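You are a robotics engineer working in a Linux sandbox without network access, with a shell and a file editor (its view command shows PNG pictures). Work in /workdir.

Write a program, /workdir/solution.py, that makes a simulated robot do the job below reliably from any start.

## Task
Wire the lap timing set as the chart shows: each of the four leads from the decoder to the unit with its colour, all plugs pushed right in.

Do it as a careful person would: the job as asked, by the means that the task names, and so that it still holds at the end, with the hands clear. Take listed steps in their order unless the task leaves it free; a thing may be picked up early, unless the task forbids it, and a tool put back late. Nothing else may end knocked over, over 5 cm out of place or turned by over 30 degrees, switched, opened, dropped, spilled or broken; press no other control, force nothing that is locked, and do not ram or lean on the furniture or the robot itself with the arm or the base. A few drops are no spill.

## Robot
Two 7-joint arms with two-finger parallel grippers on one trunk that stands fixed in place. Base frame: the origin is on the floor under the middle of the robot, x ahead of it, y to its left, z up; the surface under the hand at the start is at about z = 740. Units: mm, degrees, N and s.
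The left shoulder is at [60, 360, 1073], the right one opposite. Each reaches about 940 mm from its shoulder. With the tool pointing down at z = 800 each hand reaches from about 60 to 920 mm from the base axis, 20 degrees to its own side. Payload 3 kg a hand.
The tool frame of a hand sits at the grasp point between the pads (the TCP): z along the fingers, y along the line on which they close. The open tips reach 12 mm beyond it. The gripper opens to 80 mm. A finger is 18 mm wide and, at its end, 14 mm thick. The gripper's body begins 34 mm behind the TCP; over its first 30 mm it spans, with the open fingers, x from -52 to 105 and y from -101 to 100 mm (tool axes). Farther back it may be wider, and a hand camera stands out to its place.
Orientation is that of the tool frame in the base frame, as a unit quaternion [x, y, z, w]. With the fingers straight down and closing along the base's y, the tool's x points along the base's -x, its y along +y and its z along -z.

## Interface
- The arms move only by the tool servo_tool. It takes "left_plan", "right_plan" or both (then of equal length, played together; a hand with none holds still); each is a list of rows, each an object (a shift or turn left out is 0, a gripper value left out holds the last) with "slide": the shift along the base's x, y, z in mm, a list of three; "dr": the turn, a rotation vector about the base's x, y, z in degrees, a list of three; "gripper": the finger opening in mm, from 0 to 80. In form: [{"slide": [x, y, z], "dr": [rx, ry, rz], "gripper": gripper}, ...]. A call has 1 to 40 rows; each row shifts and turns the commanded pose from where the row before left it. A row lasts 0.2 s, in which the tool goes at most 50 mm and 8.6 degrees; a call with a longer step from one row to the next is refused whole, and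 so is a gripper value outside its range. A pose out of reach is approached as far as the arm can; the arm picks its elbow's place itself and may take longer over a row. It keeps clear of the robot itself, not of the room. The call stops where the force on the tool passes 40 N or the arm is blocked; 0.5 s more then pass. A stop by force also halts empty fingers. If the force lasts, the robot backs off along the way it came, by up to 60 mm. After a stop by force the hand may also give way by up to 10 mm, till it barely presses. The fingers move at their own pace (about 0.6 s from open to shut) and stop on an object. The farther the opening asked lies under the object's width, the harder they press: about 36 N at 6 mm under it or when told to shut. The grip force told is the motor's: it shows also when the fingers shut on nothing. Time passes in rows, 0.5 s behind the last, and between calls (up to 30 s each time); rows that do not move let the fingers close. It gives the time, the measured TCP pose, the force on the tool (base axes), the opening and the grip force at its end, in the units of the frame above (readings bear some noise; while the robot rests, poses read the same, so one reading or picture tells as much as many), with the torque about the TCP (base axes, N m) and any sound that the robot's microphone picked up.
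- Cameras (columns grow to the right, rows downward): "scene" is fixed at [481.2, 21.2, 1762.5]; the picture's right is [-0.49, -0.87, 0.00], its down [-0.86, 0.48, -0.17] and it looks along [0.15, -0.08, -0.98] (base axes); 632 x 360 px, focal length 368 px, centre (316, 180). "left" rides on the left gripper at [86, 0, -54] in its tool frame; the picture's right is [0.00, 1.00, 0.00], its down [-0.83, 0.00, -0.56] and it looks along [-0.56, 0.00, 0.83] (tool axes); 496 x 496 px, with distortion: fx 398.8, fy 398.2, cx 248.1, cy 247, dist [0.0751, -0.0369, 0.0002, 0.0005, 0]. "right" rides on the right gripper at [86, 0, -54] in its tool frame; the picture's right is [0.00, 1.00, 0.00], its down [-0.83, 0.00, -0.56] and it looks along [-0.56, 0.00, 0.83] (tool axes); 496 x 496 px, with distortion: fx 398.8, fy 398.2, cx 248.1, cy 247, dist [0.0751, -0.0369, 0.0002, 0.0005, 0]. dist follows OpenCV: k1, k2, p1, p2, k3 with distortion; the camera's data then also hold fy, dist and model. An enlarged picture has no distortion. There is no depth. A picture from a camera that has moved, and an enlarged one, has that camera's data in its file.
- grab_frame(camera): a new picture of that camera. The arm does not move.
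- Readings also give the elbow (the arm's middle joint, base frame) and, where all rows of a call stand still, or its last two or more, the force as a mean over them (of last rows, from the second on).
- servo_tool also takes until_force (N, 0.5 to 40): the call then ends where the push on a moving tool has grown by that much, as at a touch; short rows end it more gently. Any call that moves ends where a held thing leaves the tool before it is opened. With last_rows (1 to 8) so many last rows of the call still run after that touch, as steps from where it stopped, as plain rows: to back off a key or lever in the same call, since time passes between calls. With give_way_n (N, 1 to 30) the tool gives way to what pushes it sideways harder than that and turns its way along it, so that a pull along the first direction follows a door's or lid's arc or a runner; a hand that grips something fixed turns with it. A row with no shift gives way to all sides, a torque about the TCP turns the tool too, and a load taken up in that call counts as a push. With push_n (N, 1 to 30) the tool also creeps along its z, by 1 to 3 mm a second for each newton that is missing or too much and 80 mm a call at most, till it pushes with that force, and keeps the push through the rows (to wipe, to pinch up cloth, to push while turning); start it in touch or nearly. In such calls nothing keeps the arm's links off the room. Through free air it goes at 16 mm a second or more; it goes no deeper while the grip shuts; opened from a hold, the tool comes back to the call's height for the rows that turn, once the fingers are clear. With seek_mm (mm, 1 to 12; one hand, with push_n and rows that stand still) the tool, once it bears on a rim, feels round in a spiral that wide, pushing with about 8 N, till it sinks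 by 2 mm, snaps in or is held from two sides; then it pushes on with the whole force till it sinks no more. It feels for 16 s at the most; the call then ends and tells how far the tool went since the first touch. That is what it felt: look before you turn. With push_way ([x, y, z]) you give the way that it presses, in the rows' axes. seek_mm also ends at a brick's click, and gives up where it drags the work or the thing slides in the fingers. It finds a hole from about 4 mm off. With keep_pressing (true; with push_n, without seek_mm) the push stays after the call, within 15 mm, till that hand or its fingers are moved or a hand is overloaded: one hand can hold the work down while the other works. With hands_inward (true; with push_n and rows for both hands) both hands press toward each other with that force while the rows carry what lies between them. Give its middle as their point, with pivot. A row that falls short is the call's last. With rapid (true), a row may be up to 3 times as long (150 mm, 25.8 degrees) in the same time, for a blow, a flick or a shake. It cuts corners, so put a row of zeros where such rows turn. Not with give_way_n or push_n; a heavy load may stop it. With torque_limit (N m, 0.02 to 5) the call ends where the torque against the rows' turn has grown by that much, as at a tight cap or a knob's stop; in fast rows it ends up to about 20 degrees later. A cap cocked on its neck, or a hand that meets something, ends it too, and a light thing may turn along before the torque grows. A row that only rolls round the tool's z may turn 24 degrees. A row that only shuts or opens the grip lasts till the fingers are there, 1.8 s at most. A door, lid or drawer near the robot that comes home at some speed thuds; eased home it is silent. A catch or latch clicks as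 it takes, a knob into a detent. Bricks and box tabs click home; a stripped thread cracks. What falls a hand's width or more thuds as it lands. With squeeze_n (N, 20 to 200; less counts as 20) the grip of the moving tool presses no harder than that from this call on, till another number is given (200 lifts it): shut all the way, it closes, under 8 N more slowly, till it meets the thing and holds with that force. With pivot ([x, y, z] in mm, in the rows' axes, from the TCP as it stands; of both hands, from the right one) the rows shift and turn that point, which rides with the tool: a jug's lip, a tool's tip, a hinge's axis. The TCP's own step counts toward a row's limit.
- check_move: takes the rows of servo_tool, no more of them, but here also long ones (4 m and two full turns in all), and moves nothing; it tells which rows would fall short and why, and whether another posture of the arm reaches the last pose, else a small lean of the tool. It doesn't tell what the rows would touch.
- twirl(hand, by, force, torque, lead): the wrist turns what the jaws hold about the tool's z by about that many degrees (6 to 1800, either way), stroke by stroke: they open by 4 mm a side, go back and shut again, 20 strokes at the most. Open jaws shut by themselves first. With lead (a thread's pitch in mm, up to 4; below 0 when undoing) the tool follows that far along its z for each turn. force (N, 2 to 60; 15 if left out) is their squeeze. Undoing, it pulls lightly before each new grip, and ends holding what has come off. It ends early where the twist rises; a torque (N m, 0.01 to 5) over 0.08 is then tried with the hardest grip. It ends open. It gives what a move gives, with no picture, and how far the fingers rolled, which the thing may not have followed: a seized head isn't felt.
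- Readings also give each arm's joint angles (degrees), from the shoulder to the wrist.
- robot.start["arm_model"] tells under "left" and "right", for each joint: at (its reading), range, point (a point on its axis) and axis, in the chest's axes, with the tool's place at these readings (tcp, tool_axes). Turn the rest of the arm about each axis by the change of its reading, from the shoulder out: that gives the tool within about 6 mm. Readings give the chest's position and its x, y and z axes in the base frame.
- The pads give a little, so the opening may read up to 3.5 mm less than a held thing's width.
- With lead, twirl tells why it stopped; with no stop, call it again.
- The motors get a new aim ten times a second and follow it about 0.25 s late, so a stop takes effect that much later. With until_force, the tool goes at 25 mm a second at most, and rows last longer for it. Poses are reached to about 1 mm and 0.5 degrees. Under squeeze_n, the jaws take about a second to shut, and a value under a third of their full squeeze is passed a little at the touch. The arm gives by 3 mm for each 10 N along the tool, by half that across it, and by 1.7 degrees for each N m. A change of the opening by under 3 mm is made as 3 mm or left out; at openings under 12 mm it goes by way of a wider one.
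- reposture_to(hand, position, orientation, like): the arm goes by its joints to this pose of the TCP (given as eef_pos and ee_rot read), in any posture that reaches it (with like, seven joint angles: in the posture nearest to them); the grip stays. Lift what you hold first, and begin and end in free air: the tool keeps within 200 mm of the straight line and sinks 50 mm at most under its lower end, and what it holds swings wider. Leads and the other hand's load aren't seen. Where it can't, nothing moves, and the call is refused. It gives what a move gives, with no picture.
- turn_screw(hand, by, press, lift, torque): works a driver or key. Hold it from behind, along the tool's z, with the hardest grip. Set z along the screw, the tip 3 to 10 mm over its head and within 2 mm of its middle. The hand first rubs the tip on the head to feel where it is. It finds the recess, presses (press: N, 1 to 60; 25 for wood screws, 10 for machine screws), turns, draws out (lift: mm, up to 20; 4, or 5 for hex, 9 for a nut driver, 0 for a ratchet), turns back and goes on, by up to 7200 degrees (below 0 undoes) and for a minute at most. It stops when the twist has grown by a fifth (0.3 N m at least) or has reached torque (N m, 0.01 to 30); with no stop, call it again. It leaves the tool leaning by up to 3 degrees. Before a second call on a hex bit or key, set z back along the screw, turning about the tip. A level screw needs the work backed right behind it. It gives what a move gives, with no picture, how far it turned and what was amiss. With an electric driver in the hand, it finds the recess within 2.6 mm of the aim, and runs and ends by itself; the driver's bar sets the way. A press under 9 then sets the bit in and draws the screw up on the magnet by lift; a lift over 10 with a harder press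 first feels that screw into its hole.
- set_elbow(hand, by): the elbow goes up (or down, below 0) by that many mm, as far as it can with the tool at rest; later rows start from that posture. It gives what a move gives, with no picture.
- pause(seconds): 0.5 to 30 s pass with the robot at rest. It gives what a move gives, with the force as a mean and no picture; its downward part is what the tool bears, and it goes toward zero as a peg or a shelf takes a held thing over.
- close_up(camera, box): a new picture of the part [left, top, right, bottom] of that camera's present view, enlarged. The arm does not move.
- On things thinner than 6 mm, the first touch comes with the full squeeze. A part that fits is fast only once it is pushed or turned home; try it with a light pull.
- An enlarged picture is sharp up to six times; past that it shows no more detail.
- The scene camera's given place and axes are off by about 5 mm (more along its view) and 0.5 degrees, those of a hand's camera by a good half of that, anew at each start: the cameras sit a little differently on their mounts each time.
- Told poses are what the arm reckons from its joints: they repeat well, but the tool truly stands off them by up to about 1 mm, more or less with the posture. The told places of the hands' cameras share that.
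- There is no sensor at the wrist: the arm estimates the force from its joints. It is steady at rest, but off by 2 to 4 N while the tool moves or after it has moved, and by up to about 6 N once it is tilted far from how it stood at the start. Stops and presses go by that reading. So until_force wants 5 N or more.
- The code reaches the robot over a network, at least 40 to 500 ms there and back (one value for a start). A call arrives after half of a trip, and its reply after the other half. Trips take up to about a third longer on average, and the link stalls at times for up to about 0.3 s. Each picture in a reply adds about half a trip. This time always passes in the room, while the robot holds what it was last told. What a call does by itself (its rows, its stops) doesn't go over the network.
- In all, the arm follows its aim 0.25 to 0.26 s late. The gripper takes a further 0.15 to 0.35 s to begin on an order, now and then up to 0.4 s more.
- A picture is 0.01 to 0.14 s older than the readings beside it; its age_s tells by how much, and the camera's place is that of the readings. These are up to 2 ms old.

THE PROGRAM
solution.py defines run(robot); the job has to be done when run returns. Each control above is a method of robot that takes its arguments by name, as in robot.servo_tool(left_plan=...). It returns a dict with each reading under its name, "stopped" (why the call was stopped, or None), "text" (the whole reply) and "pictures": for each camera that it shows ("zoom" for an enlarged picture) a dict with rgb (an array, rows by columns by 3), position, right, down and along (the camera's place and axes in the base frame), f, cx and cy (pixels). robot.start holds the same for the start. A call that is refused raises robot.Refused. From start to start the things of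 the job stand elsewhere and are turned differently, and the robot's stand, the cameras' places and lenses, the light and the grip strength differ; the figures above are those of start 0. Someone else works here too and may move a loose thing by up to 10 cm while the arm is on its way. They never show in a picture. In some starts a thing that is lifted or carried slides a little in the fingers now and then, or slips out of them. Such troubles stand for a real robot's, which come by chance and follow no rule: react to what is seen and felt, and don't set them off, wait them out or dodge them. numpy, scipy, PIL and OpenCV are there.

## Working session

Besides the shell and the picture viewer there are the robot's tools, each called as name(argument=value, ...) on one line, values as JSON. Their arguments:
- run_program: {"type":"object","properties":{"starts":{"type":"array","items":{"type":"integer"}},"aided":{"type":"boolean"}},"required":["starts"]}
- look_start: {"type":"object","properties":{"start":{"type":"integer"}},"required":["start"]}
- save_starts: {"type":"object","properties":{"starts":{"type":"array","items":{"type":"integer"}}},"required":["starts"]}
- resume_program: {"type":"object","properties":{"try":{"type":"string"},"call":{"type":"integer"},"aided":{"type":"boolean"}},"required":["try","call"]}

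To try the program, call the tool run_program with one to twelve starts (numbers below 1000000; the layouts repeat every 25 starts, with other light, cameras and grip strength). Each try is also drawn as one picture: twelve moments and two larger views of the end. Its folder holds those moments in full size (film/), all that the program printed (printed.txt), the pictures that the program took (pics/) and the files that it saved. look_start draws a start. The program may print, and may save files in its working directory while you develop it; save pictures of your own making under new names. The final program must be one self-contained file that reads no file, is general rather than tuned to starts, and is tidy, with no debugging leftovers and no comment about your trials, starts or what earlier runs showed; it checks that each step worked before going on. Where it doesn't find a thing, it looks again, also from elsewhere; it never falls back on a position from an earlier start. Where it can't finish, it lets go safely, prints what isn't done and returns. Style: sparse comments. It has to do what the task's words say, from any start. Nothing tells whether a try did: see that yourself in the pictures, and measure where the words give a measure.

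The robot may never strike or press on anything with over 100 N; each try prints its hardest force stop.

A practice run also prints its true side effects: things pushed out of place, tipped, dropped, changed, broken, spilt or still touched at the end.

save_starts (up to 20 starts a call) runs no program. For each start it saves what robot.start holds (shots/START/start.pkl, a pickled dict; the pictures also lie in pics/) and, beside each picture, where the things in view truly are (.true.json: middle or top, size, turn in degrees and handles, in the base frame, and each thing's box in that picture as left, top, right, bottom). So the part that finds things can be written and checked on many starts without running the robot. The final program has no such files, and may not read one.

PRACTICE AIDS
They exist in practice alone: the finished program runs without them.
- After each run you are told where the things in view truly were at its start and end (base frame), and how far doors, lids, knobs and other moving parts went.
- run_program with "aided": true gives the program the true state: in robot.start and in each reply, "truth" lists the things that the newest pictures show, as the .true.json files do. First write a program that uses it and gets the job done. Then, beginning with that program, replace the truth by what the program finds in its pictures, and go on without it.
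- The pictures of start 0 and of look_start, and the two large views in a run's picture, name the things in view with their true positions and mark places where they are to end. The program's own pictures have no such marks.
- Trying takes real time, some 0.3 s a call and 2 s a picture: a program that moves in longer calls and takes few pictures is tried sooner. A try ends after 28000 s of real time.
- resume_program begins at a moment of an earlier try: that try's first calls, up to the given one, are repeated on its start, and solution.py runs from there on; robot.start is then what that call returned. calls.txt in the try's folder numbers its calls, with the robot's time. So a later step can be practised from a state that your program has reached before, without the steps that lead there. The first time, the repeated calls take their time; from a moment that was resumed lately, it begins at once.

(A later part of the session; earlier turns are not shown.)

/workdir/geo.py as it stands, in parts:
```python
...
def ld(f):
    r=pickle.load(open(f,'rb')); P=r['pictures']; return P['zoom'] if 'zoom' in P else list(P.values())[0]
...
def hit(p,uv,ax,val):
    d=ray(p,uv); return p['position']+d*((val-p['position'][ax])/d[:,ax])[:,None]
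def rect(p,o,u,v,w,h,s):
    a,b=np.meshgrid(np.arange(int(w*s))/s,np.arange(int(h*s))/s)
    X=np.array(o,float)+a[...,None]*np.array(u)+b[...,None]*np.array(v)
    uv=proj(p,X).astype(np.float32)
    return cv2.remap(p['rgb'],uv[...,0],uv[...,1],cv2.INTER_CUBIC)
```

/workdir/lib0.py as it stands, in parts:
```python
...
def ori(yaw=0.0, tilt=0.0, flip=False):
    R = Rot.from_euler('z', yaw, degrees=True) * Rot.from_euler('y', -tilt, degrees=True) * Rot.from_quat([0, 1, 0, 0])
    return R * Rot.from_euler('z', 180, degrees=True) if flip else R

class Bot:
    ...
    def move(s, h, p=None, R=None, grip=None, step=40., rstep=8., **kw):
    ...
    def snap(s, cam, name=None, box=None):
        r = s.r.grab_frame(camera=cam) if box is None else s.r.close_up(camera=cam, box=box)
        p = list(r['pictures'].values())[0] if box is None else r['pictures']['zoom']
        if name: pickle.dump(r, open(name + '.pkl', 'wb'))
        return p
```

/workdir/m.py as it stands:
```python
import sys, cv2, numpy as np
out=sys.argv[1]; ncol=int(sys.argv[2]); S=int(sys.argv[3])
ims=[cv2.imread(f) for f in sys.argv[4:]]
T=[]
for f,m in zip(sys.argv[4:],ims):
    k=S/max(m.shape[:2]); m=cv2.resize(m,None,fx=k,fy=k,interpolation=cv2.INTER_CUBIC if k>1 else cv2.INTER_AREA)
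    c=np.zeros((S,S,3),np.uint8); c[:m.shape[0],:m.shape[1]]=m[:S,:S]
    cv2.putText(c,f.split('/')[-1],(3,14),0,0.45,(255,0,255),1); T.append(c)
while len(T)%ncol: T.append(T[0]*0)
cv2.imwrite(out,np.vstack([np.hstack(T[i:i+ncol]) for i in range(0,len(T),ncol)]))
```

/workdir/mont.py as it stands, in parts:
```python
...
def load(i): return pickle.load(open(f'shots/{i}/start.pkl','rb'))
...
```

View /workdir/v/a.png

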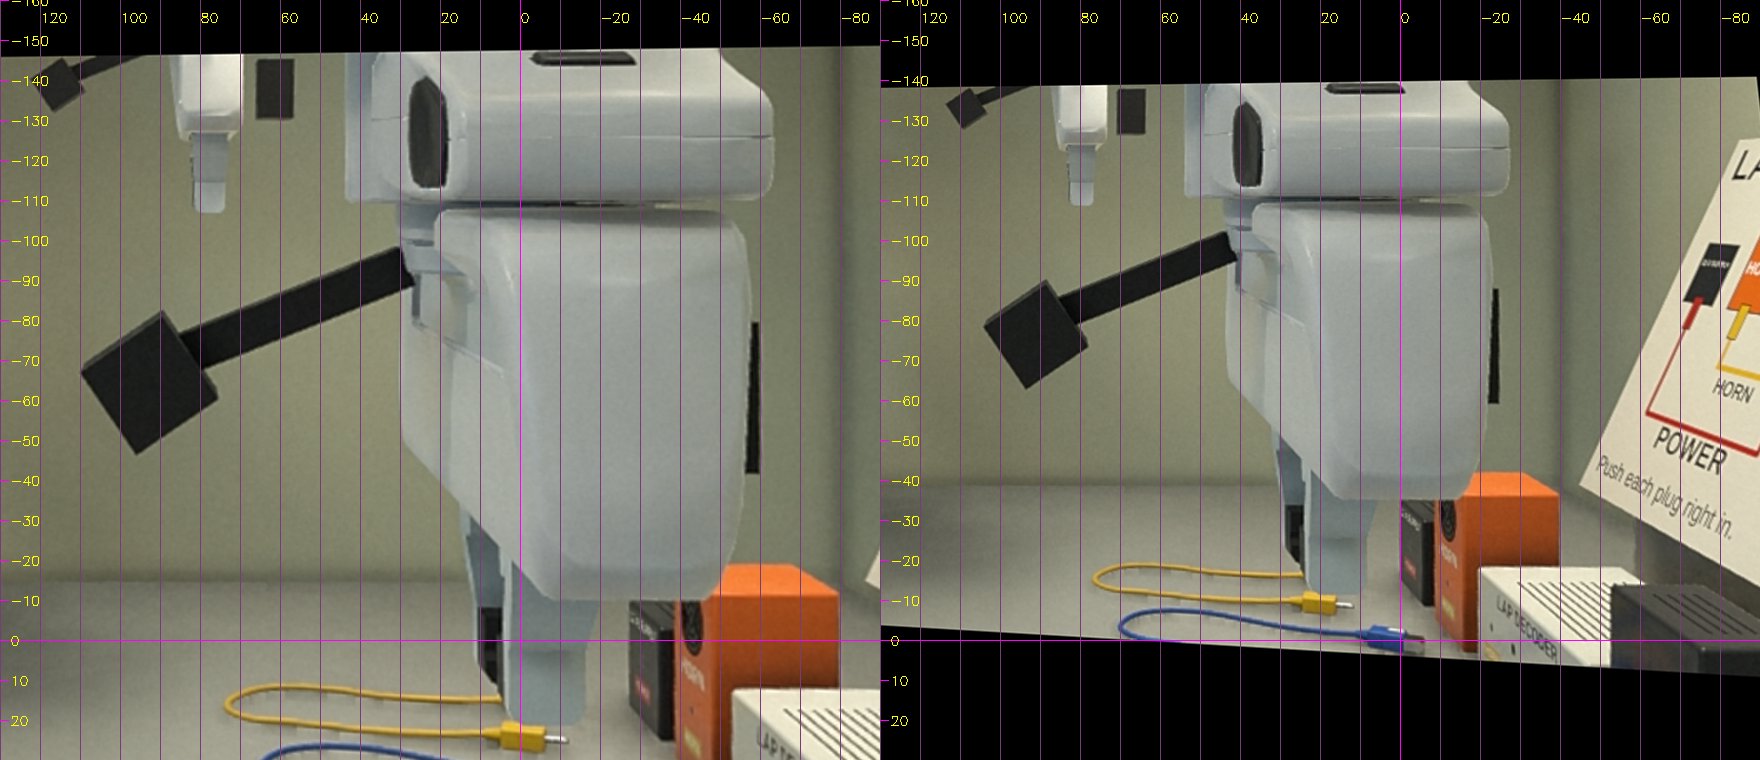

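```bash
cd /workdir; cat lib0.py > solution.py; cat >> solution.py <<'E'

def proj(p, X):
    d = np.asarray(X, float) - p['position']; z = d @ p['along']
    return np.array([p['f'] * (d @ p['right']) / z + p['cx'], p['f'] * (d @ p['down']) / z + p['cy']])

def zoom(b, cam, p, X, r, name):
    u = proj(p, X)
    return b.snap(cam, name, [max(0, int(u[0] - r)), max(0, int(u[1] - r)), int(u[0] + r), min(p['rgb'].shape[0], int(u[1] + r))])

def run(robot):
    b = Bot(robot)
    sc = robot.start['pictures']['scene']
    b.move('right', [474, -450, 1000], ori(0), grip=16)
    zoom(b, 'scene', sc, [474, -450, 1040], 75, 'a0')
    b.move('right', [474, -450, 1000], ori(-60), grip=16)
    zoom(b, 'scene', sc, [474, -450, 1040], 75, 'a1')
    b.move('right', [474, -420, 1100], ori(0), grip=80)
    h = 'left'
    c = np.array([683, 206, 746.]); yaw = -17
    a = np.array([np.cos(np.radians(yaw)), np.sin(np.radians(yaw)), 0])
    g = c - 7 * a; g[2] = 756
    b.move(h, g + [0, 0, 70], ori(yaw, 25), grip=32)
    b.move(h, g + [0, 0, 10], ori(yaw, 25))
    b.move(h, g, ori(yaw, 25), until_force=8)
    b.snap(h, 'a2')
    r = b.move(h, grip=0); print(r['text'])
    r = b.move(h, grip=0)
    b.snap(h, 'a3')
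    b.move(h, g + [0, 0, 40], ori(yaw, 25))
    b.move(h, [700, 58, 776], ori(0, 25))
    b.snap(h, 'a4')
    b.snap(h, 'a5', [168, 300, 328, 460])
    zoom(b, 'scene', sc, [700, 58, 790], 50, 'a6')
    print([t for t in robot.grab_frame(camera=h)['truth'] if 'yellow' in t['name']])
E
```

```text
(no output)
```

run_program(starts=[9], aided=true)

```text
start 9: the program ran to its end; ended at 18 s after 18 calls; force stops 0; side effects: timing yellow lead b is still touched; picture: runs/006_start9/film.png
truly, at the start (base frame, mm): red lead middle [600.0, -78.0, 743.0]; red plug middle [707.0, -25.0, 746.0], turned -81.0 degrees; red plug middle [718.0, -95.0, 746.0], turned -81.0 degrees; yellow lead middle [583.0, 273.0, 743.0]; yellow plug middle [704.0, 273.0, 746.0], turned -107.0 degrees; yellow plug middle [683.0, 206.0, 746.0], turned -107.0 degrees; blue lead middle [597.0, 150.0, 743.0]; blue plug middle [715.0, 127.0, 746.0], turned -118.0 degrees; blue plug middle [683.0, 66.0, 746.0], turned -118.0 degrees; green lead middle [521.0, -234.0, 743.0]; green plug middle [634.0, -199.0, 746.0], turned -90.0 degrees; green plug middle [635.0, -269.0, 746.0], turned -90.0 degrees; wiring chart middle [950.0, -5.0, 926.0], turned -90.0 degrees
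truly, at the end (base frame, mm): red lead middle [600.0, -78.0, 743.0]; red plug middle [707.0, -25.0, 746.0], turned -81.0 degrees; red plug middle [718.0, -95.0, 746.0], turned -81.0 degrees; yellow lead middle [602.0, 152.0, 749.0]; yellow plug middle [705.0, 272.0, 746.0], turned -61.0 degrees; yellow plug middle [708.0, 58.0, 767.0], turned -90.0 degrees; blue lead middle [597.0, 150.0, 743.0]; blue plug middle [715.0, 127.0, 746.0], turned -118.0 degrees; blue plug middle [683.0, 66.0, 746.0], turned -118.0 degrees; green lead middle [521.0, -234.0, 743.0]; green plug middle [634.0, -199.0, 746.0], turned -90.0 degrees; green plug middle [635.0, -269.0, 746.0], turned -90.0 degrees; wiring chart middle [950.0, -5.0, 926.0], turned -90.0 degrees
right t 2.2 at [ 473.9 -450.   999. ] err [-0.1  0.  -1. ] [ 0.2 -0.3  0.3] F [2.0, 1.9, -0.1] gap 16.0 None []
right t 4.9 at [ 473.5 -450.3 1000.4] err [-0.5 -0.3  0.4] [ 0.2  0.3 -0.3] F [1.6, -1.0, 0.6] gap 16.0 None []
right t 7.4 at [ 474.9 -420.1 1100.4] err [ 0.9 -0.1  0.4] [0. 0. 0.] F [1.6, -1.0, -0.7] gap 79.9 None []
left t 9.7 at [675.4 207.7 826.6] err [-0.9 -0.3  0.6] [ 0.1  0.1 -0. ] F [0.4, 0.5, 2.3] gap 31.8 None []
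left t 10.8 at [677.4 207.5 766.1] err [ 1.1 -0.5  0.1] [ 0.1  0.1 -0. ] F [0.1, -0.7, 1.6] gap 31.8 None []
left t 11.8 at [675.3 208.4 756. ] err [-1.   0.4  0. ] [-0.5 -0.4 -0.1] F [1.6, -0.2, 0.3] gap 31.8 None []
left t 13.4 at [676.2 208.3 755.5] err None None F [0.9, 0.2, 0.4] gap 15.4 None []
time: 13.4
left_eef_pos: [676.2, 208.3, 755.5]
left_ee_rot: [0.144, 0.965, -0.036, 0.217]
left_wrist_force: [0.9, 0.2, 0.4]
left_mean force: [1.01, 0.28, 0.55]
left_torque: [0.1, 0.11, 0.01]
left_finger_gap: 15.4
left_gripper_force: 25.2
left_joint angles: [9.6, 43.1, 2.0, 119.8, -11.2, -8.3, 5.3]
left_elbow: [331.8, 311.1, 1247.0]
right_eef_pos: [474.9, -420.1, 1100.4]
right_ee_rot: [0.003, 1.0, 0.0, 0.0]
right_wrist_force: [1.6, -0.9, -0.5]
right_mean force: [1.67, -0.88, -0.44]
right_torque: [0.15, 0.25, 0.14]
right_finger_gap: 79.9
right_gripper_force: 0.0
right_joint angles: [-2.3, -23.8, -5.4, 138.8, -2.4, 65.0, -5.9]
right_elbow: [7.0, -366.0, 1395.0]
left joints allow a turn about the tool's z of: [270.0, -190.0]
chest position: [0.0, -0.1, 1072.9]
chest axes: [[1.0, 0.0, 0.0], [0.0, 1.0, 0.0], [0.0, 0.0, 1.0]]
left t 14.2 at [676.1 208.3 755.5] err None None F [1.0, 0.3, 0.5] gap 15.4 None []
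left t 15.6 at [676.2 208.7 796.2] err [-0.1  0.7  0.2] [ 0.2  0.2 -0.1] F [0.7, -0.1, 0.5] gap 15.4 None []
left t 17.1 at [700.4  57.8 776.3] err [ 0.4 -0.2  0.3] [ 0.1 -0.3  0. ] F [2.0, 0.8, 0.1] gap 15.4 None []
[{'name': 'yellow lead', 'centre': [602.0, 152.0, 749.0], 'corners': [[554.0, 190.0, 746.0], [550.0, 112.0, 747.0], [684.0, 58.0, 767.0], [685.0, 261.0, 746.0]], 'top_z': 767.0}, {'name': 'yellow plug', 'centre': [705.0, 272.0, 746.0], 'size': [16.0, 13.0, 50.0], 'yaw': -61.0, 'tilt': 90, 'foot_top_z': [740.0, 753.0]}, {'name': 'yellow plug', 'centre': [708.0, 58.0, 767.0], 'size': [16.0, 13.0, 50.0], 'yaw': -90.0, 'tilt': 90, 'foot_top_z': [760.0, 774.0]}]
```

```bash
cd /workdir; D=$(ls -d runs/*|tail -1); python3 m.py v/a.png 4 480 $(ls $D/pics/*.png | grep -v 000_ | head -8); grep -a "^left t\|^right t" $D/printed.txt
```

```text
right t 2.2 at [ 473.9 -450.   999. ] err [-0.1  0.  -1. ] [ 0.2 -0.3  0.3] F [2.0, 1.9, -0.1] gap 16.0 None []
right t 4.9 at [ 473.5 -450.3 1000.4] err [-0.5 -0.3  0.4] [ 0.2  0.3 -0.3] F [1.6, -1.0, 0.6] gap 16.0 None []
right t 7.4 at [ 474.9 -420.1 1100.4] err [ 0.9 -0.1  0.4] [0. 0. 0.] F [1.6, -1.0, -0.7] gap 79.9 None []
left t 9.7 at [675.4 207.7 826.6] err [-0.9 -0.3  0.6] [ 0.1  0.1 -0. ] F [0.4, 0.5, 2.3] gap 31.8 None []
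left t 10.8 at [677.4 207.5 766.1] err [ 1.1 -0.5  0.1] [ 0.1  0.1 -0. ] F [0.1, -0.7, 1.6] gap 31.8 None []
left t 11.8 at [675.3 208.4 756. ] err [-1.   0.4  0. ] [-0.5 -0.4 -0.1] F [1.6, -0.2, 0.3] gap 31.8 None []
left t 13.4 at [676.2 208.3 755.5] err None None F [0.9, 0.2, 0.4] gap 15.4 None []
left t 14.2 at [676.1 208.3 755.5] err None None F [1.0, 0.3, 0.5] gap 15.4 None []
left t 15.6 at [676.2 208.7 796.2] err [-0.1  0.7  0.2] [ 0.2  0.2 -0.1] F [0.7, -0.1, 0.5] gap 15.4 None []
left t 17.1 at [700.4  57.8 776.3] err [ 0.4 -0.2  0.3] [ 0.1 -0.3  0. ] F [2.0, 0.8, 0.1] gap 15.4 None []
```

View /workdir/v/a.png

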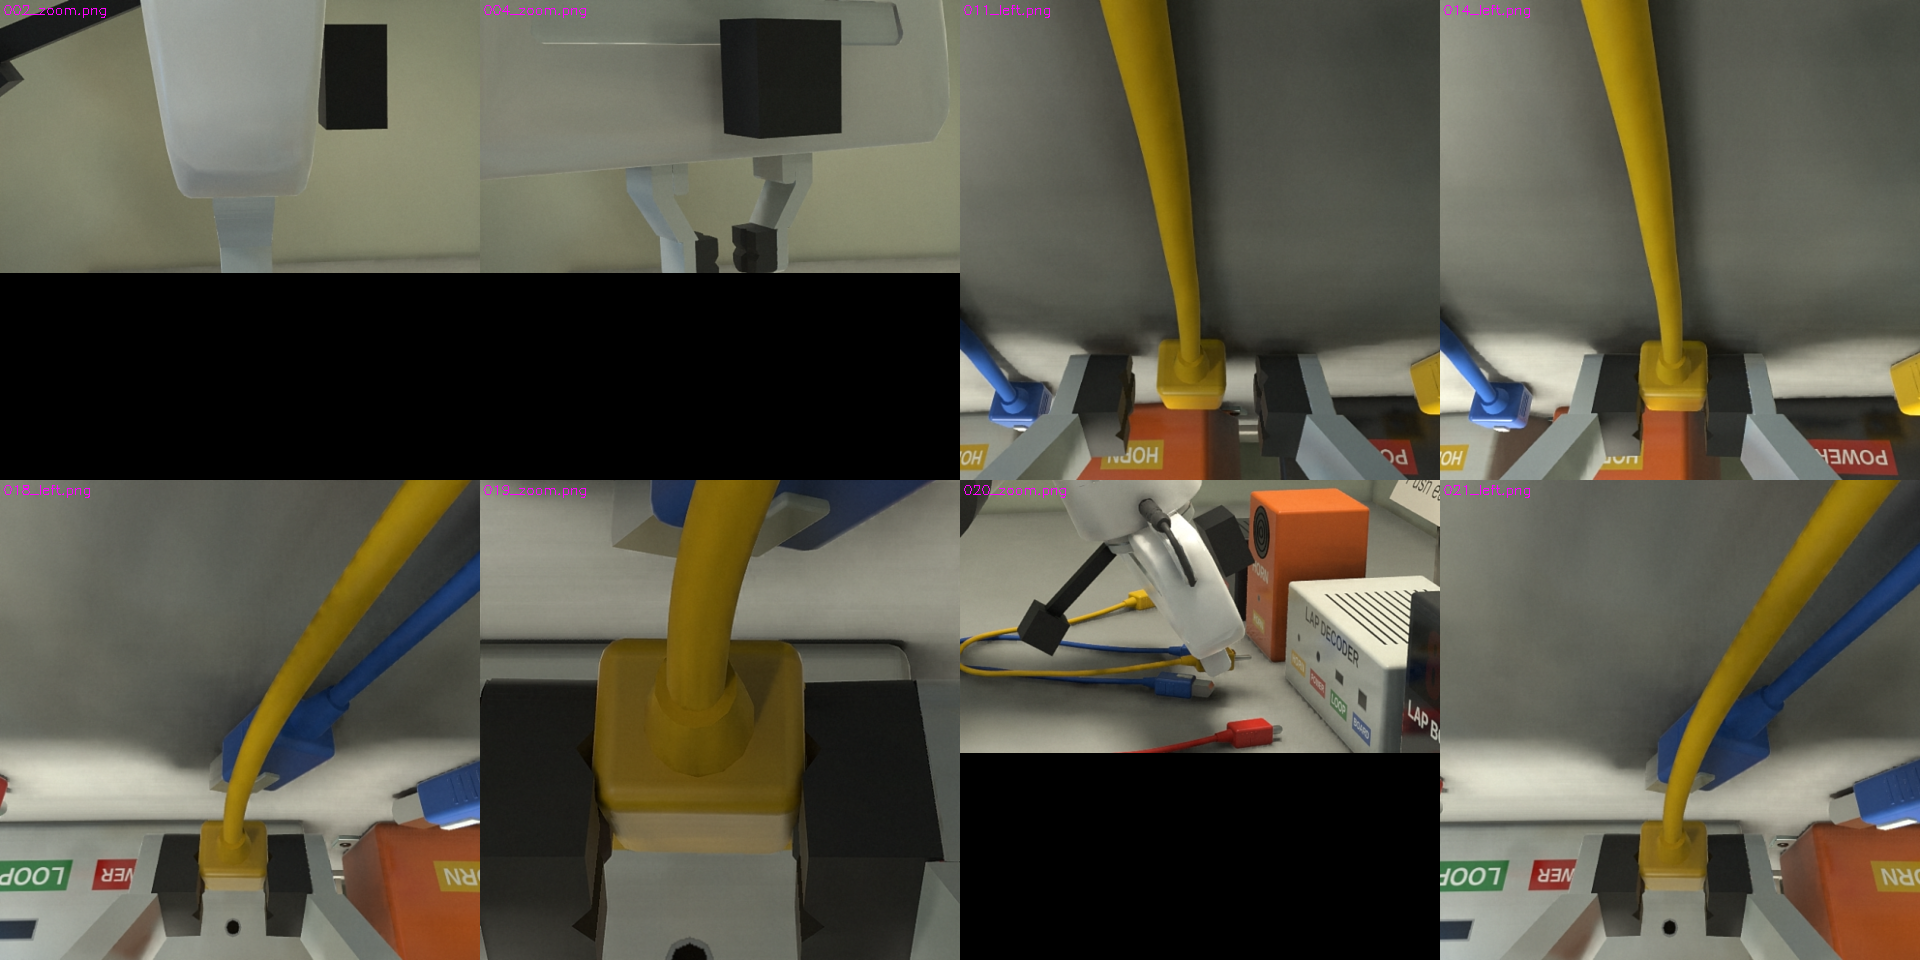

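```bash
cd /workdir; cat > t.py <<'E'
from geo import *
D='runs/006_start9/'
p=ld(D+'a0.pkl')
k=496/480*632/496
for name,uv,y in (('blk lower front',(387,128),-471),('blk top front',(387,25),-471),('body lower front',(305,196),-550),('body lower rear',(185,196),-550),('finger',(219,250),-475),('finger',(272,250),-475)):
    X=hit(p,[np.array(uv)*632/480],1,y)[0]; print(name,np.round(X-[473.9,-450,999],1))
p=ld(D+'a6.pkl')
for name,uv in (('horn top',(1250-960,490-480)),('horn top',(1295-960,512-480)),('dec top',(1291-960,583-480)),('horn bottom',(1277-960,660-480))):
    print(name,np.round(hit(p,[np.array(uv)*632/480],0,770)[0],1))
out=[]
for c,y0 in (('left',300),('right',-60)):
    p=pickle.load(open('shots/9/start.pkl','rb'))['pictures'][c]
    p=pickle.load(open('shots/0/start.pkl','rb'))['pictures'][c]
    im=rect(p,[770,y0,890],[0,-1,0],[0,0,-1],280,160,3)
    for z in range(0,160,10):
        cv2.line(im,(0,z*3),(8,z*3),(255,0,255)); cv2.putText(im,str(890-z),(10,z*3+5),0,0.45,(255,0,255))
    out.append(im)
cv2.imwrite('v/a.png',np.hstack(out)[...,::-1])
E
python3 t.py
```

```text
blk lower front [ 52.1 -21.   45.9]
blk top front [ 52.1 -21.   81.3]
body lower front [  16.7 -100.    35.1]
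body lower rear [ -15.3 -100.    35.9]
finger [ -9.3 -25.    4.1]
finger [  9.5 -25.    3.4]
horn top [770.  189.5 848.4]
horn top [770.   80.4 856.7]
dec top [770.   82.2 805. ]
horn bottom [770.  106.2 739.1]
```

View /workdir/v/a.png

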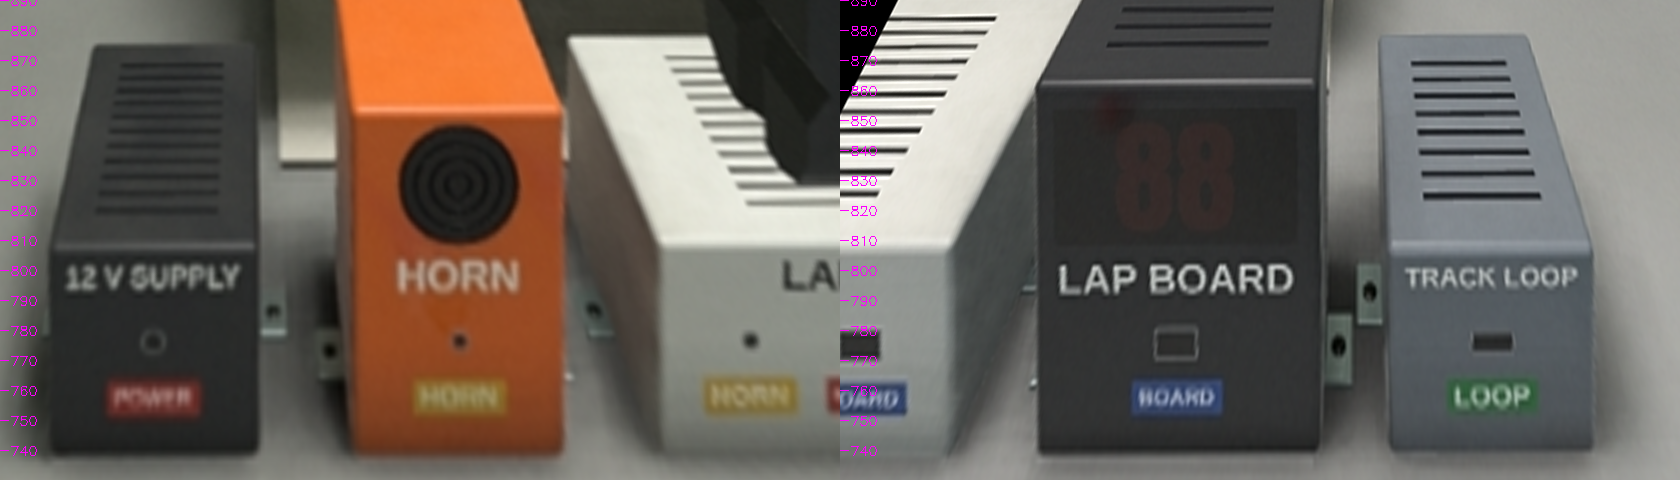

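```bash
cd /workdir; cat runs/006_start9/calls.txt | tail -6; cat >> lib0.py <<'E'

def proj(p, X):
    d = np.asarray(X, float) - p['position']; z = d @ p['along']
    return np.array([p['f'] * (d @ p['right']) / z + p['cx'], p['f'] * (d @ p['down']) / z + p['cy']])

def zoom(b, cam, p, X, r, name):
    u = proj(p, X)
    return b.snap(cam, name, [max(0, int(u[0] - r)), max(0, int(u[1] - r)), int(u[0] + r), min(p['rgb'].shape[0], int(u[1] + r))])

def extra(r):
    return [l for l in r['text'].split('\n') if not l.startswith(('left_', 'right_', 'chest', 'time', 'left joints', 'right joints'))]
E
cat lib0.py > solution.py; cat >> solution.py <<'E'

def run(robot):
    b = Bot(robot)
    h = 'left'
    R = ori(0, 25)
    b.move(h, [733, 58, 787], R)
    b.move(h, [733, 58, 787], R)
    for x in np.arange(736, 757, 2.):
        r = b.move(h, [x, 58, 787], R); print('     ', extra(r))
        if r['left_wrist_force'][0] < -28: break
    b.snap('scene', 'a0', [370, 160, 440, 230])
    print([t for t in robot.grab_frame(camera=h)['truth'] if 'yellow plug' in t['name']])
    for x in (750, 748, 746, 744, 733):
        r = b.move(h, [x, 58, 787], R); print('     ', extra(r))
    for dy, dz in ((1, 0), (2, 0), (0, 1.5), (0, -1.5)):
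        b.move(h, [734, 58 + dy, 787 + dz], R)
        r = b.move(h, [748, 58 + dy, 787 + dz], R, until_force=8); print('   ', dy, dz, extra(r))
        b.move(h, [734, 58 + dy, 787 + dz], R)
    b.move(h, [736, 60.5, 789], R)
    r = robot.servo_tool(left_plan=[{}] * 3, push_n=18, seek_mm=5, push_way=[1, 0, 0]); print(r['text'])
    print([t for t in robot.grab_frame(camera=h)['truth'] if 'yellow plug' in t['name']])
E
```

```text
13 15.6 s servo_tool
14 17.1 s servo_tool
15 17.2 s grab_frame
16 17.5 s close_up
17 17.8 s close_up
18 18.1 s grab_frame
```

resume_program(try="runs/006_start9", call=14, aided=true)

```text
start 9: the program ran to its end; ended at 55 s after 35 calls; force stops 2, the hardest at 40 N; side effects: timing yellow lead b is still touched; picture: runs/007_start9/film.png
truly, at the start (base frame, mm): red lead middle [600.0, -78.0, 743.0]; red plug middle [707.0, -25.0, 746.0], turned -81.0 degrees; red plug middle [718.0, -95.0, 746.0], turned -81.0 degrees; yellow lead middle [583.0, 273.0, 743.0]; yellow plug middle [704.0, 273.0, 746.0], turned -107.0 degrees; yellow plug middle [683.0, 206.0, 746.0], turned -107.0 degrees; blue lead middle [597.0, 150.0, 743.0]; blue plug middle [715.0, 127.0, 746.0], turned -118.0 degrees; blue plug middle [683.0, 66.0, 746.0], turned -118.0 degrees; green lead middle [521.0, -234.0, 743.0]; green plug middle [634.0, -199.0, 746.0], turned -90.0 degrees; green plug middle [635.0, -269.0, 746.0], turned -90.0 degrees; wiring chart middle [950.0, -5.0, 926.0], turned -90.0 degrees
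truly, at the end (base frame, mm): red lead middle [600.0, -78.0, 743.0]; red plug middle [707.0, -25.0, 746.0], turned -81.0 degrees; red plug middle [718.0, -95.0, 746.0], turned -81.0 degrees; yellow lead middle [629.0, 135.0, 753.0]; yellow plug middle [706.0, 270.0, 746.0], turned -50.0 degrees; yellow plug middle [753.0, 55.0, 780.0], turned -90.0 degrees; blue lead middle [597.0, 150.0, 743.0]; blue plug middle [715.0, 127.0, 746.0], turned -118.0 degrees; blue plug middle [683.0, 66.0, 746.0], turned -118.0 degrees; green lead middle [521.0, -234.0, 743.0]; green plug middle [634.0, -199.0, 746.0], turned -90.0 degrees; green plug middle [635.0, -269.0, 746.0], turned -90.0 degrees; wiring chart middle [950.0, -5.0, 926.0], turned -90.0 degrees
 along as the tool got []
    0 1.5 ['stops so far: 2, the hardest at 40 N', "stopped in row 1 (left hand): the force on the tool changed by as much as was asked; the commanded pose now lies on the row's line, as far along as the tool got"]
left t 43.5 at [734.9  58.9 790.6] err [0.9 0.9 2.1] [0.2 0.  0.2] F [1.9, 1.3, 1.1] gap 15.4 None []
left t 44.4 at [734.1  57.8 785.1] err [ 0.1 -0.2 -0.4] [ 0.2  0.  -0.3] F [0.9, -0.1, 0.8] gap 15.4 None []
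left t 45.7 at [739.2  58.1 784. ] err [-8.8  0.1 -1.5] [ 0.3 -0.1 -0.4] F [0.0, 0.9, 0.0] gap 15.4 stopped in row 1 (left hand): the force on the tool changed by as much as was asked; the commanded pose now lies on the row's line, as far along as the tool got []
    0 -1.5 ['stops so far: 2, the hardest at 40 N', "stopped in row 1 (left hand): the force on the tool changed by as much as was asked; the commanded pose now lies on the row's line, as far along as the tool got"]
left t 46.6 at [733.7  58.2 787.1] err [-0.3  0.2  1.6] [-0.3  0.   0.2] F [0.8, 0.0, 0.6] gap 15.4 None []
left t 47.5 at [736.1  60.5 788.6] err [ 0.1  0.  -0.4] [-0.3  0.   0.2] F [0.1, 0.4, 1.5] gap 15.4 None []
time: 54.3
left_eef_pos: [752.0, 55.3, 786.8]
left_ee_rot: [0.001, 0.979, 0.001, 0.204]
left_wrist_force: [0.4, -0.9, -0.5]
left_mean force: [-6.65, 0.77, 1.08]
left_torque: [0.01, 0.02, -0.05]
left_finger_gap: 15.4
left_gripper_force: 25.0
left_joint angles: [38.0, 53.6, -15.5, 90.3, 2.0, 16.7, 29.0]
left_elbow: [311.0, 192.1, 1196.0]
right_eef_pos: [475.1, -420.0, 1100.4]
right_ee_rot: [0.003, 1.0, 0.0, 0.0]
right_wrist_force: [0.5, 0.1, -0.6]
right_mean force: [0.59, -0.16, -0.98]
right_torque: [0.12, 0.05, 0.16]
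right_finger_gap: 79.9
right_gripper_force: 0.1
right_joint angles: [-2.3, -23.8, -5.4, 138.7, -2.4, 65.0, -5.9]
right_elbow: [7.0, -366.0, 1395.1]
left joints allow a turn about the tool's z of: [270.0, -120.0]
the left tool went since the first touch: [12.6, -5.7, -1.4]
chest position: [0.1, 0.1, 1072.9]
chest axes: [[1.0, 0.0, 0.0], [0.0, 1.0, 0.0], [0.0, 0.0, 1.0]]
heard: snap
stops so far: 2, the hardest at 40 N
stopped in row 3 (left hand): it sank and bears again, or is held from two sides; the commanded pose is now the measured one
[{'name': 'yellow plug', 'centre': [706.0, 270.0, 746.0], 'size': [16.0, 13.0, 50.0], 'yaw': -50.0, 'tilt': 90, 'foot_top_z': [740.0, 753.0]}, {'name': 'yellow plug', 'centre': [753.0, 55.0, 780.0], 'size': [16.0, 13.0, 50.0], 'yaw': -90.0, 'tilt': 90, 'foot_top_z': [773.0, 787.0]}]
```

```bash
cd /workdir; D=$(ls -d runs/*|tail -1); cat $D/printed.txt | cut -c1-250 | head -60
```

```text
left t 17.9 at [732.3  58.1 786.6] err [-0.7  0.1 -0.4] [0.2 0.2 0. ] F [0.2, -0.7, 0.5] gap 15.4 None []
left t 19.0 at [732.6  58.7 786.4] err [-0.4  0.7 -0.6] [-0.4 -0.2  0. ] F [1.8, 0.6, 0.9] gap 15.4 None []
left t 19.9 at [732.9  57.9 786.9] err [-3.1 -0.1 -0.1] [0.3 0.6 0.2] F [-11.8, 3.4, 2.3] gap 15.4 None []
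      []
left t 20.8 at [733.   57.4 786.6] err [-5.  -0.6 -0.4] [0.2 0.2 0.3] F [-26.7, 6.9, 4.5] gap 15.4 None []
      []
left t 21.7 at [745.1  55.5 788.4] err [ 5.1 -2.5  1.4] [-0.5 -0.7 -0.5] F [-9.1, -0.4, 3.4] gap 15.4 None []
      []
left t 22.6 at [745.2  55.5 788.5] err [ 3.2 -2.5  1.5] [-0.2 -0.4 -0.5] F [0.1, -5.5, 3.7] gap 15.4 None []
      []
left t 23.4 at [744.3  55.7 789. ] err [ 0.3 -2.3  2. ] [-0.   0.  -0.4] F [2.8, -11.1, 3.8] gap 15.4 None []
      []
left t 24.3 at [744.2  55.7 788.9] err [-1.8 -2.3  1.9] [ 0.  -0.2 -0.1] F [-2.0, -14.3, 6.6] gap 15.4 None []
      []
left t 25.2 at [744.9  55.9 788.1] err [-3.1 -2.1  1.1] [-0.1 -0.1 -0.1] F [-12.2, -14.2, 11.0] gap 15.5 None []
      []
left t 26.1 at [746.3  55.7 786.7] err [-3.7 -2.3 -0.3] [0.  0.6 0. ] F [-23.7, -15.2, 13.2] gap 15.7 None []
      []
left t 27.2 at [748.3  55.6 786. ] err [-3.7 -2.4 -1. ] [0.  0.8 0. ] F [0.8, 0.0, 0.6] gap 15.4 stopped in row 1 (left hand): the force on the tool passed its limit at 40 N (the readings are from after the stop); the commanded pose is now the measur
      ['stops so far: 1, the hardest at 40 N', 'stopped in row 1 (left hand): the force on the tool passed its limit at 40 N (the readings are from after the stop); the commanded pose is now the measured one']
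left t 28.1 at [748.3  55.7 786.1] err [-5.7 -2.3 -0.9] [-0.1  0.8 -0.4] F [-17.0, -1.1, 3.3] gap 15.4 None []
      ['stops so far: 1, the hardest at 40 N']
left t 29.2 at [751.6  55.4 786.2] err [-4.4 -2.6 -0.8] [ 0.5 -0.1 -0.1] F [-1.6, -0.6, 3.5] gap 15.4 stopped in row 1 (left hand): the force on the tool passed its limit at 40 N (the readings are from after the stop); the commanded pose is now the m
      ['heard: snap', 'stops so far: 2, the hardest at 40 N', 'stopped in row 1 (left hand): the force on the tool passed its limit at 40 N (the readings are from after the stop); the commanded pose is now the measured one']
[{'name': 'yellow plug', 'centre': [705.0, 271.0, 746.0], 'size': [16.0, 13.0, 50.0], 'yaw': -53.0, 'tilt': 90, 'foot_top_z': [740.0, 753.0]}, {'name': 'yellow plug', 'centre': [753.0, 56.0, 779.0], 'size': [16.0, 13.0, 50.0], 'yaw': -90.0, 'tilt': 9
left t 30.6 at [751.6  55.5 786.2] err [ 1.6 -2.5 -0.8] [-0.2 -0.1 -0.3] F [5.7, -4.2, 0.2] gap 15.4 None []
      ['stops so far: 2, the hardest at 40 N']
left t 31.5 at [749.2  55.9 786.2] err [ 1.2 -2.1 -0.8] [-0.3  0.  -0.7] F [10.9, -8.5, -3.2] gap 15.4 None []
      ['stops so far: 2, the hardest at 40 N']
left t 32.4 at [743.4  56.  786.2] err [-2.6 -2.  -0.8] [ 0.   0.2 -0.1] F [3.1, -12.5, -2.3] gap 15.5 None []
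      ['stops so far: 2, the hardest at 40 N']
left t 33.2 at [742.2  56.1 786.2] err [-1.8 -1.9 -0.8] [ 0.   0.3 -0.2] F [3.0, -14.4, -5.1] gap 15.5 None []
      ['heard: pop', 'stops so far: 2, the hardest at 40 N']
left t 34.3 at [734.9  66.7 789.4] err [1.9 8.7 2.4] [ 0.4 -0.4  1.4] F [1.9, 0.7, 0.5] gap 15.5 None []
      ['stops so far: 2, the hardest at 40 N']
left t 35.1 at [734.2  59.1 787.9] err [0.2 0.1 0.9] [-0.1  0.  -0.2] F [0.9, 0.6, 1.3] gap 15.5 None []
left t 36.4 at [739.1  58.9 786.2] err [-8.9 -0.1 -0.8] [-0.1  0.  -0.1] F [0.0, -0.1, 1.1] gap 15.4 stopped in row 1 (left hand): the force on the tool changed by as much as was asked; the commanded pose now lies on the row's line, as far along as t
    1 0 ['stops so far: 2, the hardest at 40 N', "stopped in row 1 (left hand): the force on the tool changed by as much as was asked; the commanded pose now lies on the row's line, as far along as the tool got"]
left t 37.3 at [733.7  59.6 788. ] err [-0.3  0.6  1. ] [-0.1  0.  -0. ] F [1.2, 0.0, 0.5] gap 15.4 None []
left t 38.2 at [734.4  59.5 786.8] err [ 0.4 -0.5 -0.2] [-0.2  0.   0.2] F [1.1, 0.5, 0.6] gap 15.4 None []
left t 39.5 at [739.2  59.8 786. ] err [-8.8 -0.2 -1. ] [0.  0.4 0.4] F [0.6, 0.7, 1.2] gap 15.4 stopped in row 1 (left hand): the force on the tool changed by as much as was asked; the commanded pose now lies on the row's line, as far along as the t
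    2 0 ['stops so far: 2, the hardest at 40 N', "stopped in row 1 (left hand): the force on the tool changed by as much as was asked; the commanded pose now lies on the row's line, as far along as the tool got"]
left t 40.3 at [734.2  59.8 787.7] err [ 0.2 -0.2  0.7] [ 0.2 -0.5 -0.2] F [1.3, 1.1, 0.5] gap 15.4 None []
left t 41.2 at [733.9  57.8 788.8] err [-0.1 -0.2  0.3] [ 0.2  0.  -0.3] F [1.8, 1.0, 0.6] gap 15.4 None []
left t 42.6 at [739.4  56.9 786.9] err [-8.6 -1.1 -1.6] [-0.4  0.   0.1] F [-0.9, -1.1, 0.5] gap 15.4 stopped in row 1 (left hand): the force on the tool changed by as much as was asked; the commanded pose now lies on the row's line, as far along as 
    0 1.5 ['stops so far: 2, the hardest at 40 N', "stopped in row 1 (left hand): the force on the tool changed by as much as was asked; the commanded pose now lies on the row's line, as far along as the tool got"]
left t 43.5 at [734.9  58.9 790.6] err [0.9 0.9 2.1] [0.2 0.  0.2] F [1.9, 1.3, 1.1] gap 15.4 None []
left t 44.4 at [734.1  57.8 785.1] err [ 0.1 -0.2 -0.4] [ 0.2  0.  -0.3] F [0.9, -0.1, 0.8] gap 15.4 None []
left t 45.7 at [739.2  58.1 784. ] err [-8.8  0.1 -1.5] [ 0.3 -0.1 -0.4] F [0.0, 0.9, 0.0] gap 15.4 stopped in row 1 (left hand): the force on the tool changed by as much as was asked; the commanded pose now lies on the row's line, as far along as th
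    0 -1.5 ['stops so far: 2, the hardest at 40 N', "stopped in row 1 (left hand): the force on the tool changed by as much as was asked; the commanded pose now lies on the row's line, as far along as the tool got"]
left t 46.6 at [733.7  58.2 787.1] err [-0.3  0.2  1.6] [-0.3  0.   0.2] F [0.8, 0.0, 0.6] gap 15.4 None []
left t 47.5 at [736.1  60.5 788.6] err [ 0.1  0.  -0.4] [-0.3  0.   0.2] F [0.1, 0.4, 1.5] gap 15.4 None []
time: 54.3
left_eef_pos: [752.0, 55.3, 786.8]
left_ee_rot: [0.001, 0.979, 0.001, 0.204]
left_wrist_force: [0.4, -0.9, -0.5]
left_mean force: [-6.65, 0.77, 1.08]
left_torque: [0.01, 0.02, -0.05]
left_finger_gap: 15.4
left_gripper_force: 25.0
```

```bash
cd /workdir; cat > t.py <<'E'
from geo import *
rows=[]
for i in (0,2,6,11,13,16,17,22):
    d=pickle.load(open(f'shots/{i}/start.pkl','rb'))
    im=d['pictures']['left' if i%2 else 'right']['rgb']
    rows.append(np.hstack([im[335:496,0:125],im[335:496,371:496]]))
M=np.vstack([np.hstack(rows[:4]),np.hstack(rows[4:])])
M=cv2.resize(M,None,fx=1.9,fy=1.9,interpolation=cv2.INTER_CUBIC)
p=ld('runs/005_start9/a2.pkl')['rgb']
Z=cv2.resize(p[340:480,130:370],(1900//2,554),interpolation=cv2.INTER_CUBIC)
p=ld('runs/005_start9/b-199.pkl')['rgb']
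Z2=cv2.resize(np.hstack([p[340:480,0:120],p[340:480,376:]]),(1900//2,554),interpolation=cv2.INTER_CUBIC)
cv2.imwrite('v/a.png',np.vstack([M,(255*(np.hstack([Z,Z2])/255.)**0.7).astype(np.uint8)])[...,::-1])
E
python3 t.py
```

```text
(no output)
```

View /workdir/v/a.png

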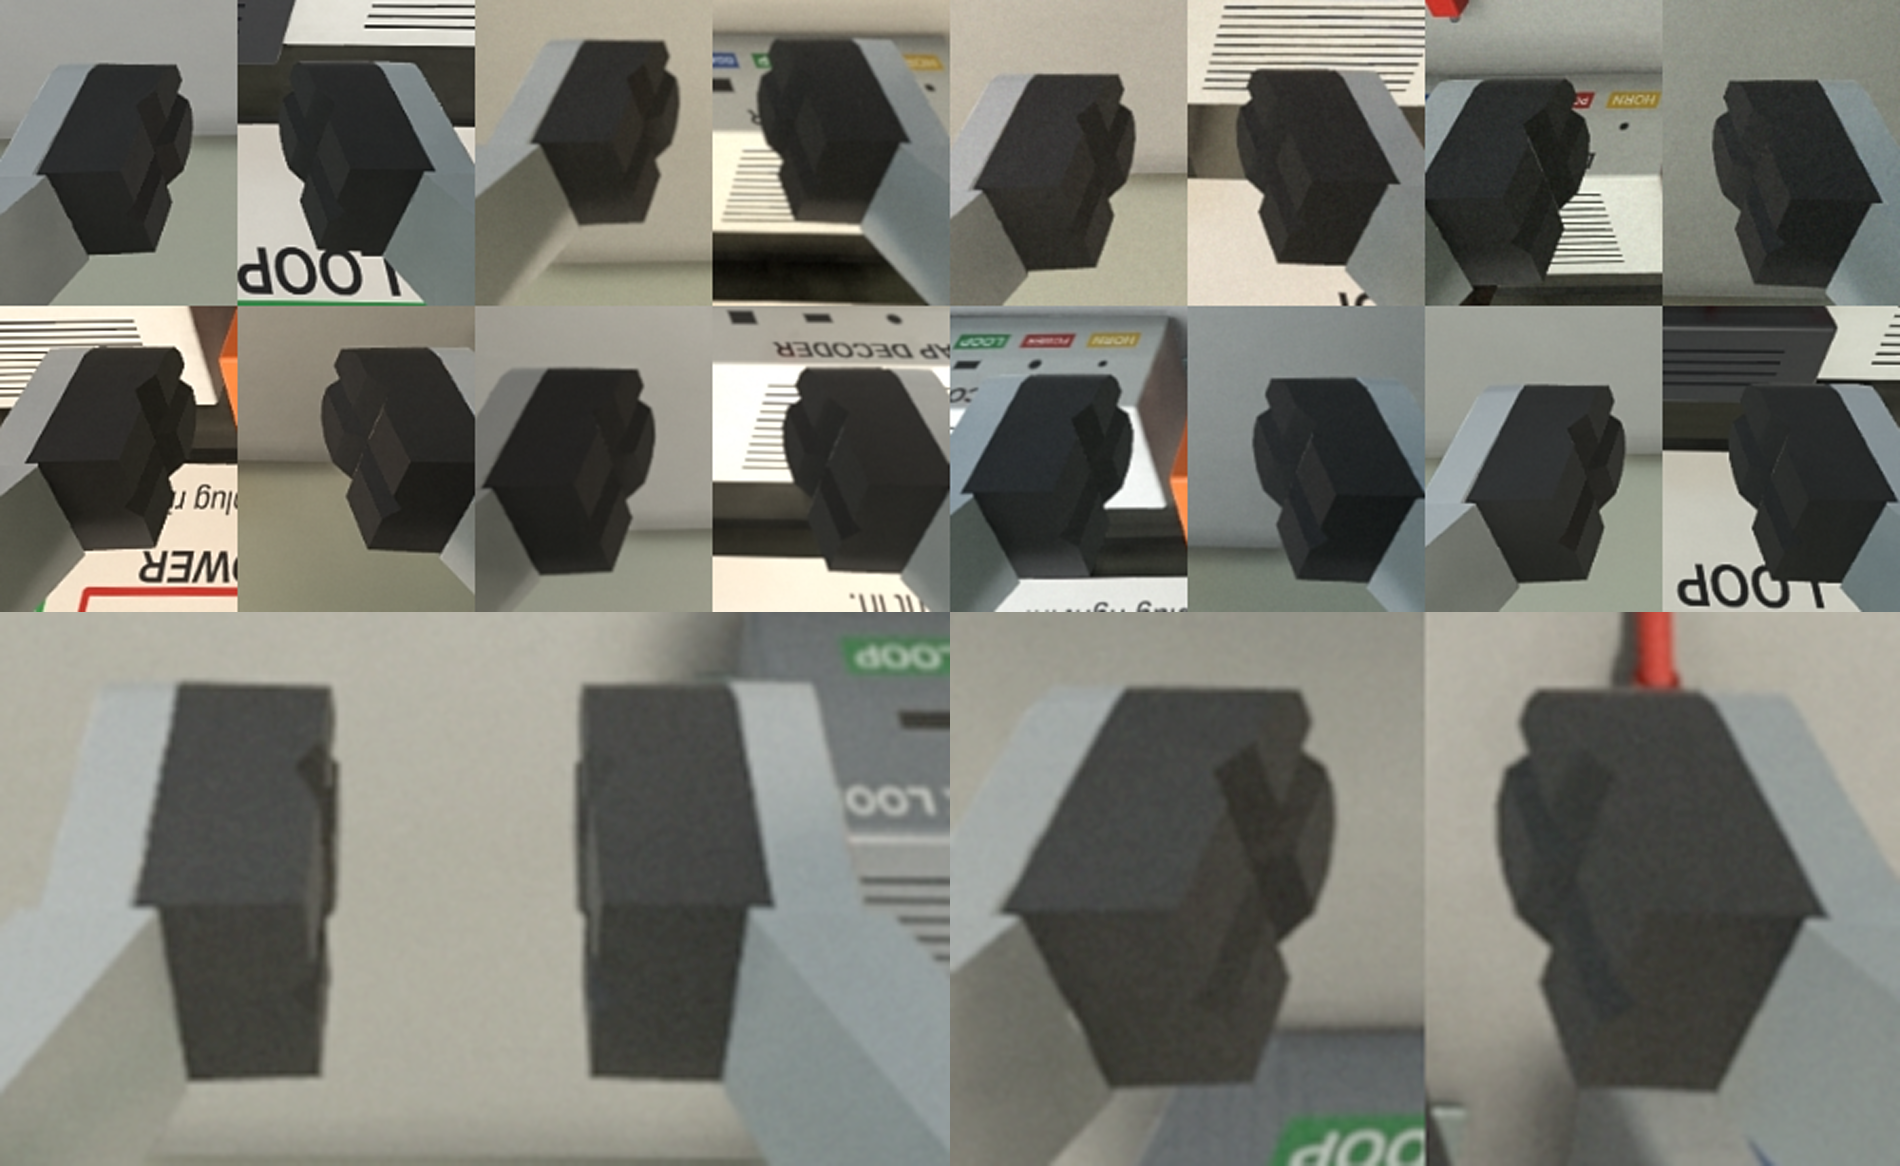

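```bash
cd /workdir; cat > t.py <<'E'
from geo import *
from scipy.optimize import minimize
from scipy.ndimage import map_coordinates
from scipy.spatial.transform import Rotation as Rot
p=ld('runs/005_start9/b-199.pkl')
K=np.array([[p['f'],0,p['cx']],[0,p['fy'],p['cy']],[0,0,1]])
def nrm(uv): return cv2.undistortPoints(np.array(uv,float).reshape(-1,1,2),K,p['dist'])[:,0]
k=950/240
def g16(a): a=np.array(a,float); return nrm(np.c_[(a[:,0]+.5)/k-.5+130,(a[:,1]-612+.5)/k-.5+340])
def g80(a): a=np.array(a,float); u=(a[:,0]-950+.5)/k-.5; return nrm(np.c_[np.where(u>120,u+256,u),(a[:,1]-612+.5)/k-.5+340])
L16=g16([(136,905),(160,907),(188,1080),(320,1076),(178,684),(330,686)]);R16=g16([(772,905),(748,906),(722,1080),(591,1076),(732,682),(583,685)])
L80=g80([(1002,911),(1020,913),(1112,1087),(1254,1082),(1120,689),(1300,690)]);R80=g80([(1828,916),(1808,917),(1718,1090),(1578,1087),(1710,692),(1535,691)])
w16=(R16-L16)[:,0]; w80=(R80-L80)[:,0]
d=63.9/(w80-w16); print('depth',d,'y',w80*d/2-40,'yc',(R80+L80)[:,0]/2*d,'down',(R80+L80)[:,1]/2*d)
al=np.array([-0.5623,0,0.827]); dn=np.array([-0.827,0,-0.5623])
print(np.array([86.3,0,-54.2])+d[:,None]*al+((R80+L80)[:,1]/2*d)[:,None]*dn)
L=g80([(1300,690),(1310,720),(1303,755),(1328,775),(1335,820),(1313,912),(1278,945),(1290,978),(1254,1082)])
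R=g80([(1535,691),(1521,720),(1529,752),(1505,775),(1498,825),(1516,915),(1551,947),(1540,982),(1578,1087)])
d=80/(R-L)[:,0]; print(np.array([86.3,0,-54.2])+d[:,None]*al+((R+L)[:,1]/2*d)[:,None]*dn)
for i in range(4):
    s=pickle.load(open(f'shots/{i}/start.pkl','rb'))
    for h in ('left','right'):
        q=s['pictures'][h]; Rr=Rot.from_quat(s[h+'_ee_rot']).inv()
        print(np.round(Rr.apply(q['position']-s[h+'_eef_pos']),2),np.round(Rr.apply(q['along']),4),np.round(Rr.apply(q['right']),4))
E
python3 t.py
```

```text
depth [ 86.81089262  85.99684603  96.11608655  97.25768406  98.77330062
 103.14231619] y [9.19161417 7.74537891 7.8997386  0.15019685 9.1503498  0.16517327] yc [-0.669001   -0.71312207 -0.73823401 -0.68279682 -0.75031465 -0.61989868] down [35.78329777 35.54377102 49.94530012 50.45375406 27.32657315 28.68345524]
[[  7.89344783   0.          -2.52834014]
 [  8.54927484   0.          -3.06687078]
 [ -9.05083866   0.          -2.79623868]
 [-10.11325036   0.          -2.13804119]
 [  8.16069707   0.          12.11978753]
 [  4.58185812   0.          14.96998861]]
[[ 4.91791175  0.         14.68553738]
 [ 1.71008729  0.         14.97414642]
 [ 0.89024429  0.         12.99712806]
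 [-3.81338217  0.         14.93614894]
 [-7.61875785  0.         14.02485481]
 [-9.64949238  0.          8.65114134]
 [-6.19406333  0.          4.22896911]
 [-9.69651705  0.          4.13262023]
 [-9.75258048  0.         -2.33279845]]
[ 86.3    0.87 -54.2 ] [-0.5629 -0.002   0.8266] [-0.0014  1.      0.0015]
[ 86.4  -0.8 -54.3] [-0.5621 -0.0013  0.8271] [1.0e-04 1.0e+00 1.6e-03]
[ 86.31  -0.27 -54.13] [-0.5622  0.0018  0.8271] [ 6.0e-04  1.0e+00 -1.8e-03]
[ 86.7    0.47 -54.5 ] [-5.618e-01  5.000e-04  8.272e-01] [-0.0014  1.     -0.0015]
[ 85.7  -0.2 -54.3] [-5.634e-01  6.000e-04  8.262e-01] [-2.e-04  1.e+00 -1.e-03]
[ 87.11   0.1  -54.33] [-0.5642  0.0014  0.8257] [-4.0e-04  1.0e+00 -1.9e-03]
[ 86.1   0.5 -54.4] [-5.611e-01  4.000e-04  8.278e-01] [1.4e-03 1.0e+00 5.0e-04]
[ 86.3   -0.83 -54.3 ] [-5.612e-01  2.000e-04  8.277e-01] [7.e-04 1.e+00 3.e-04]
```

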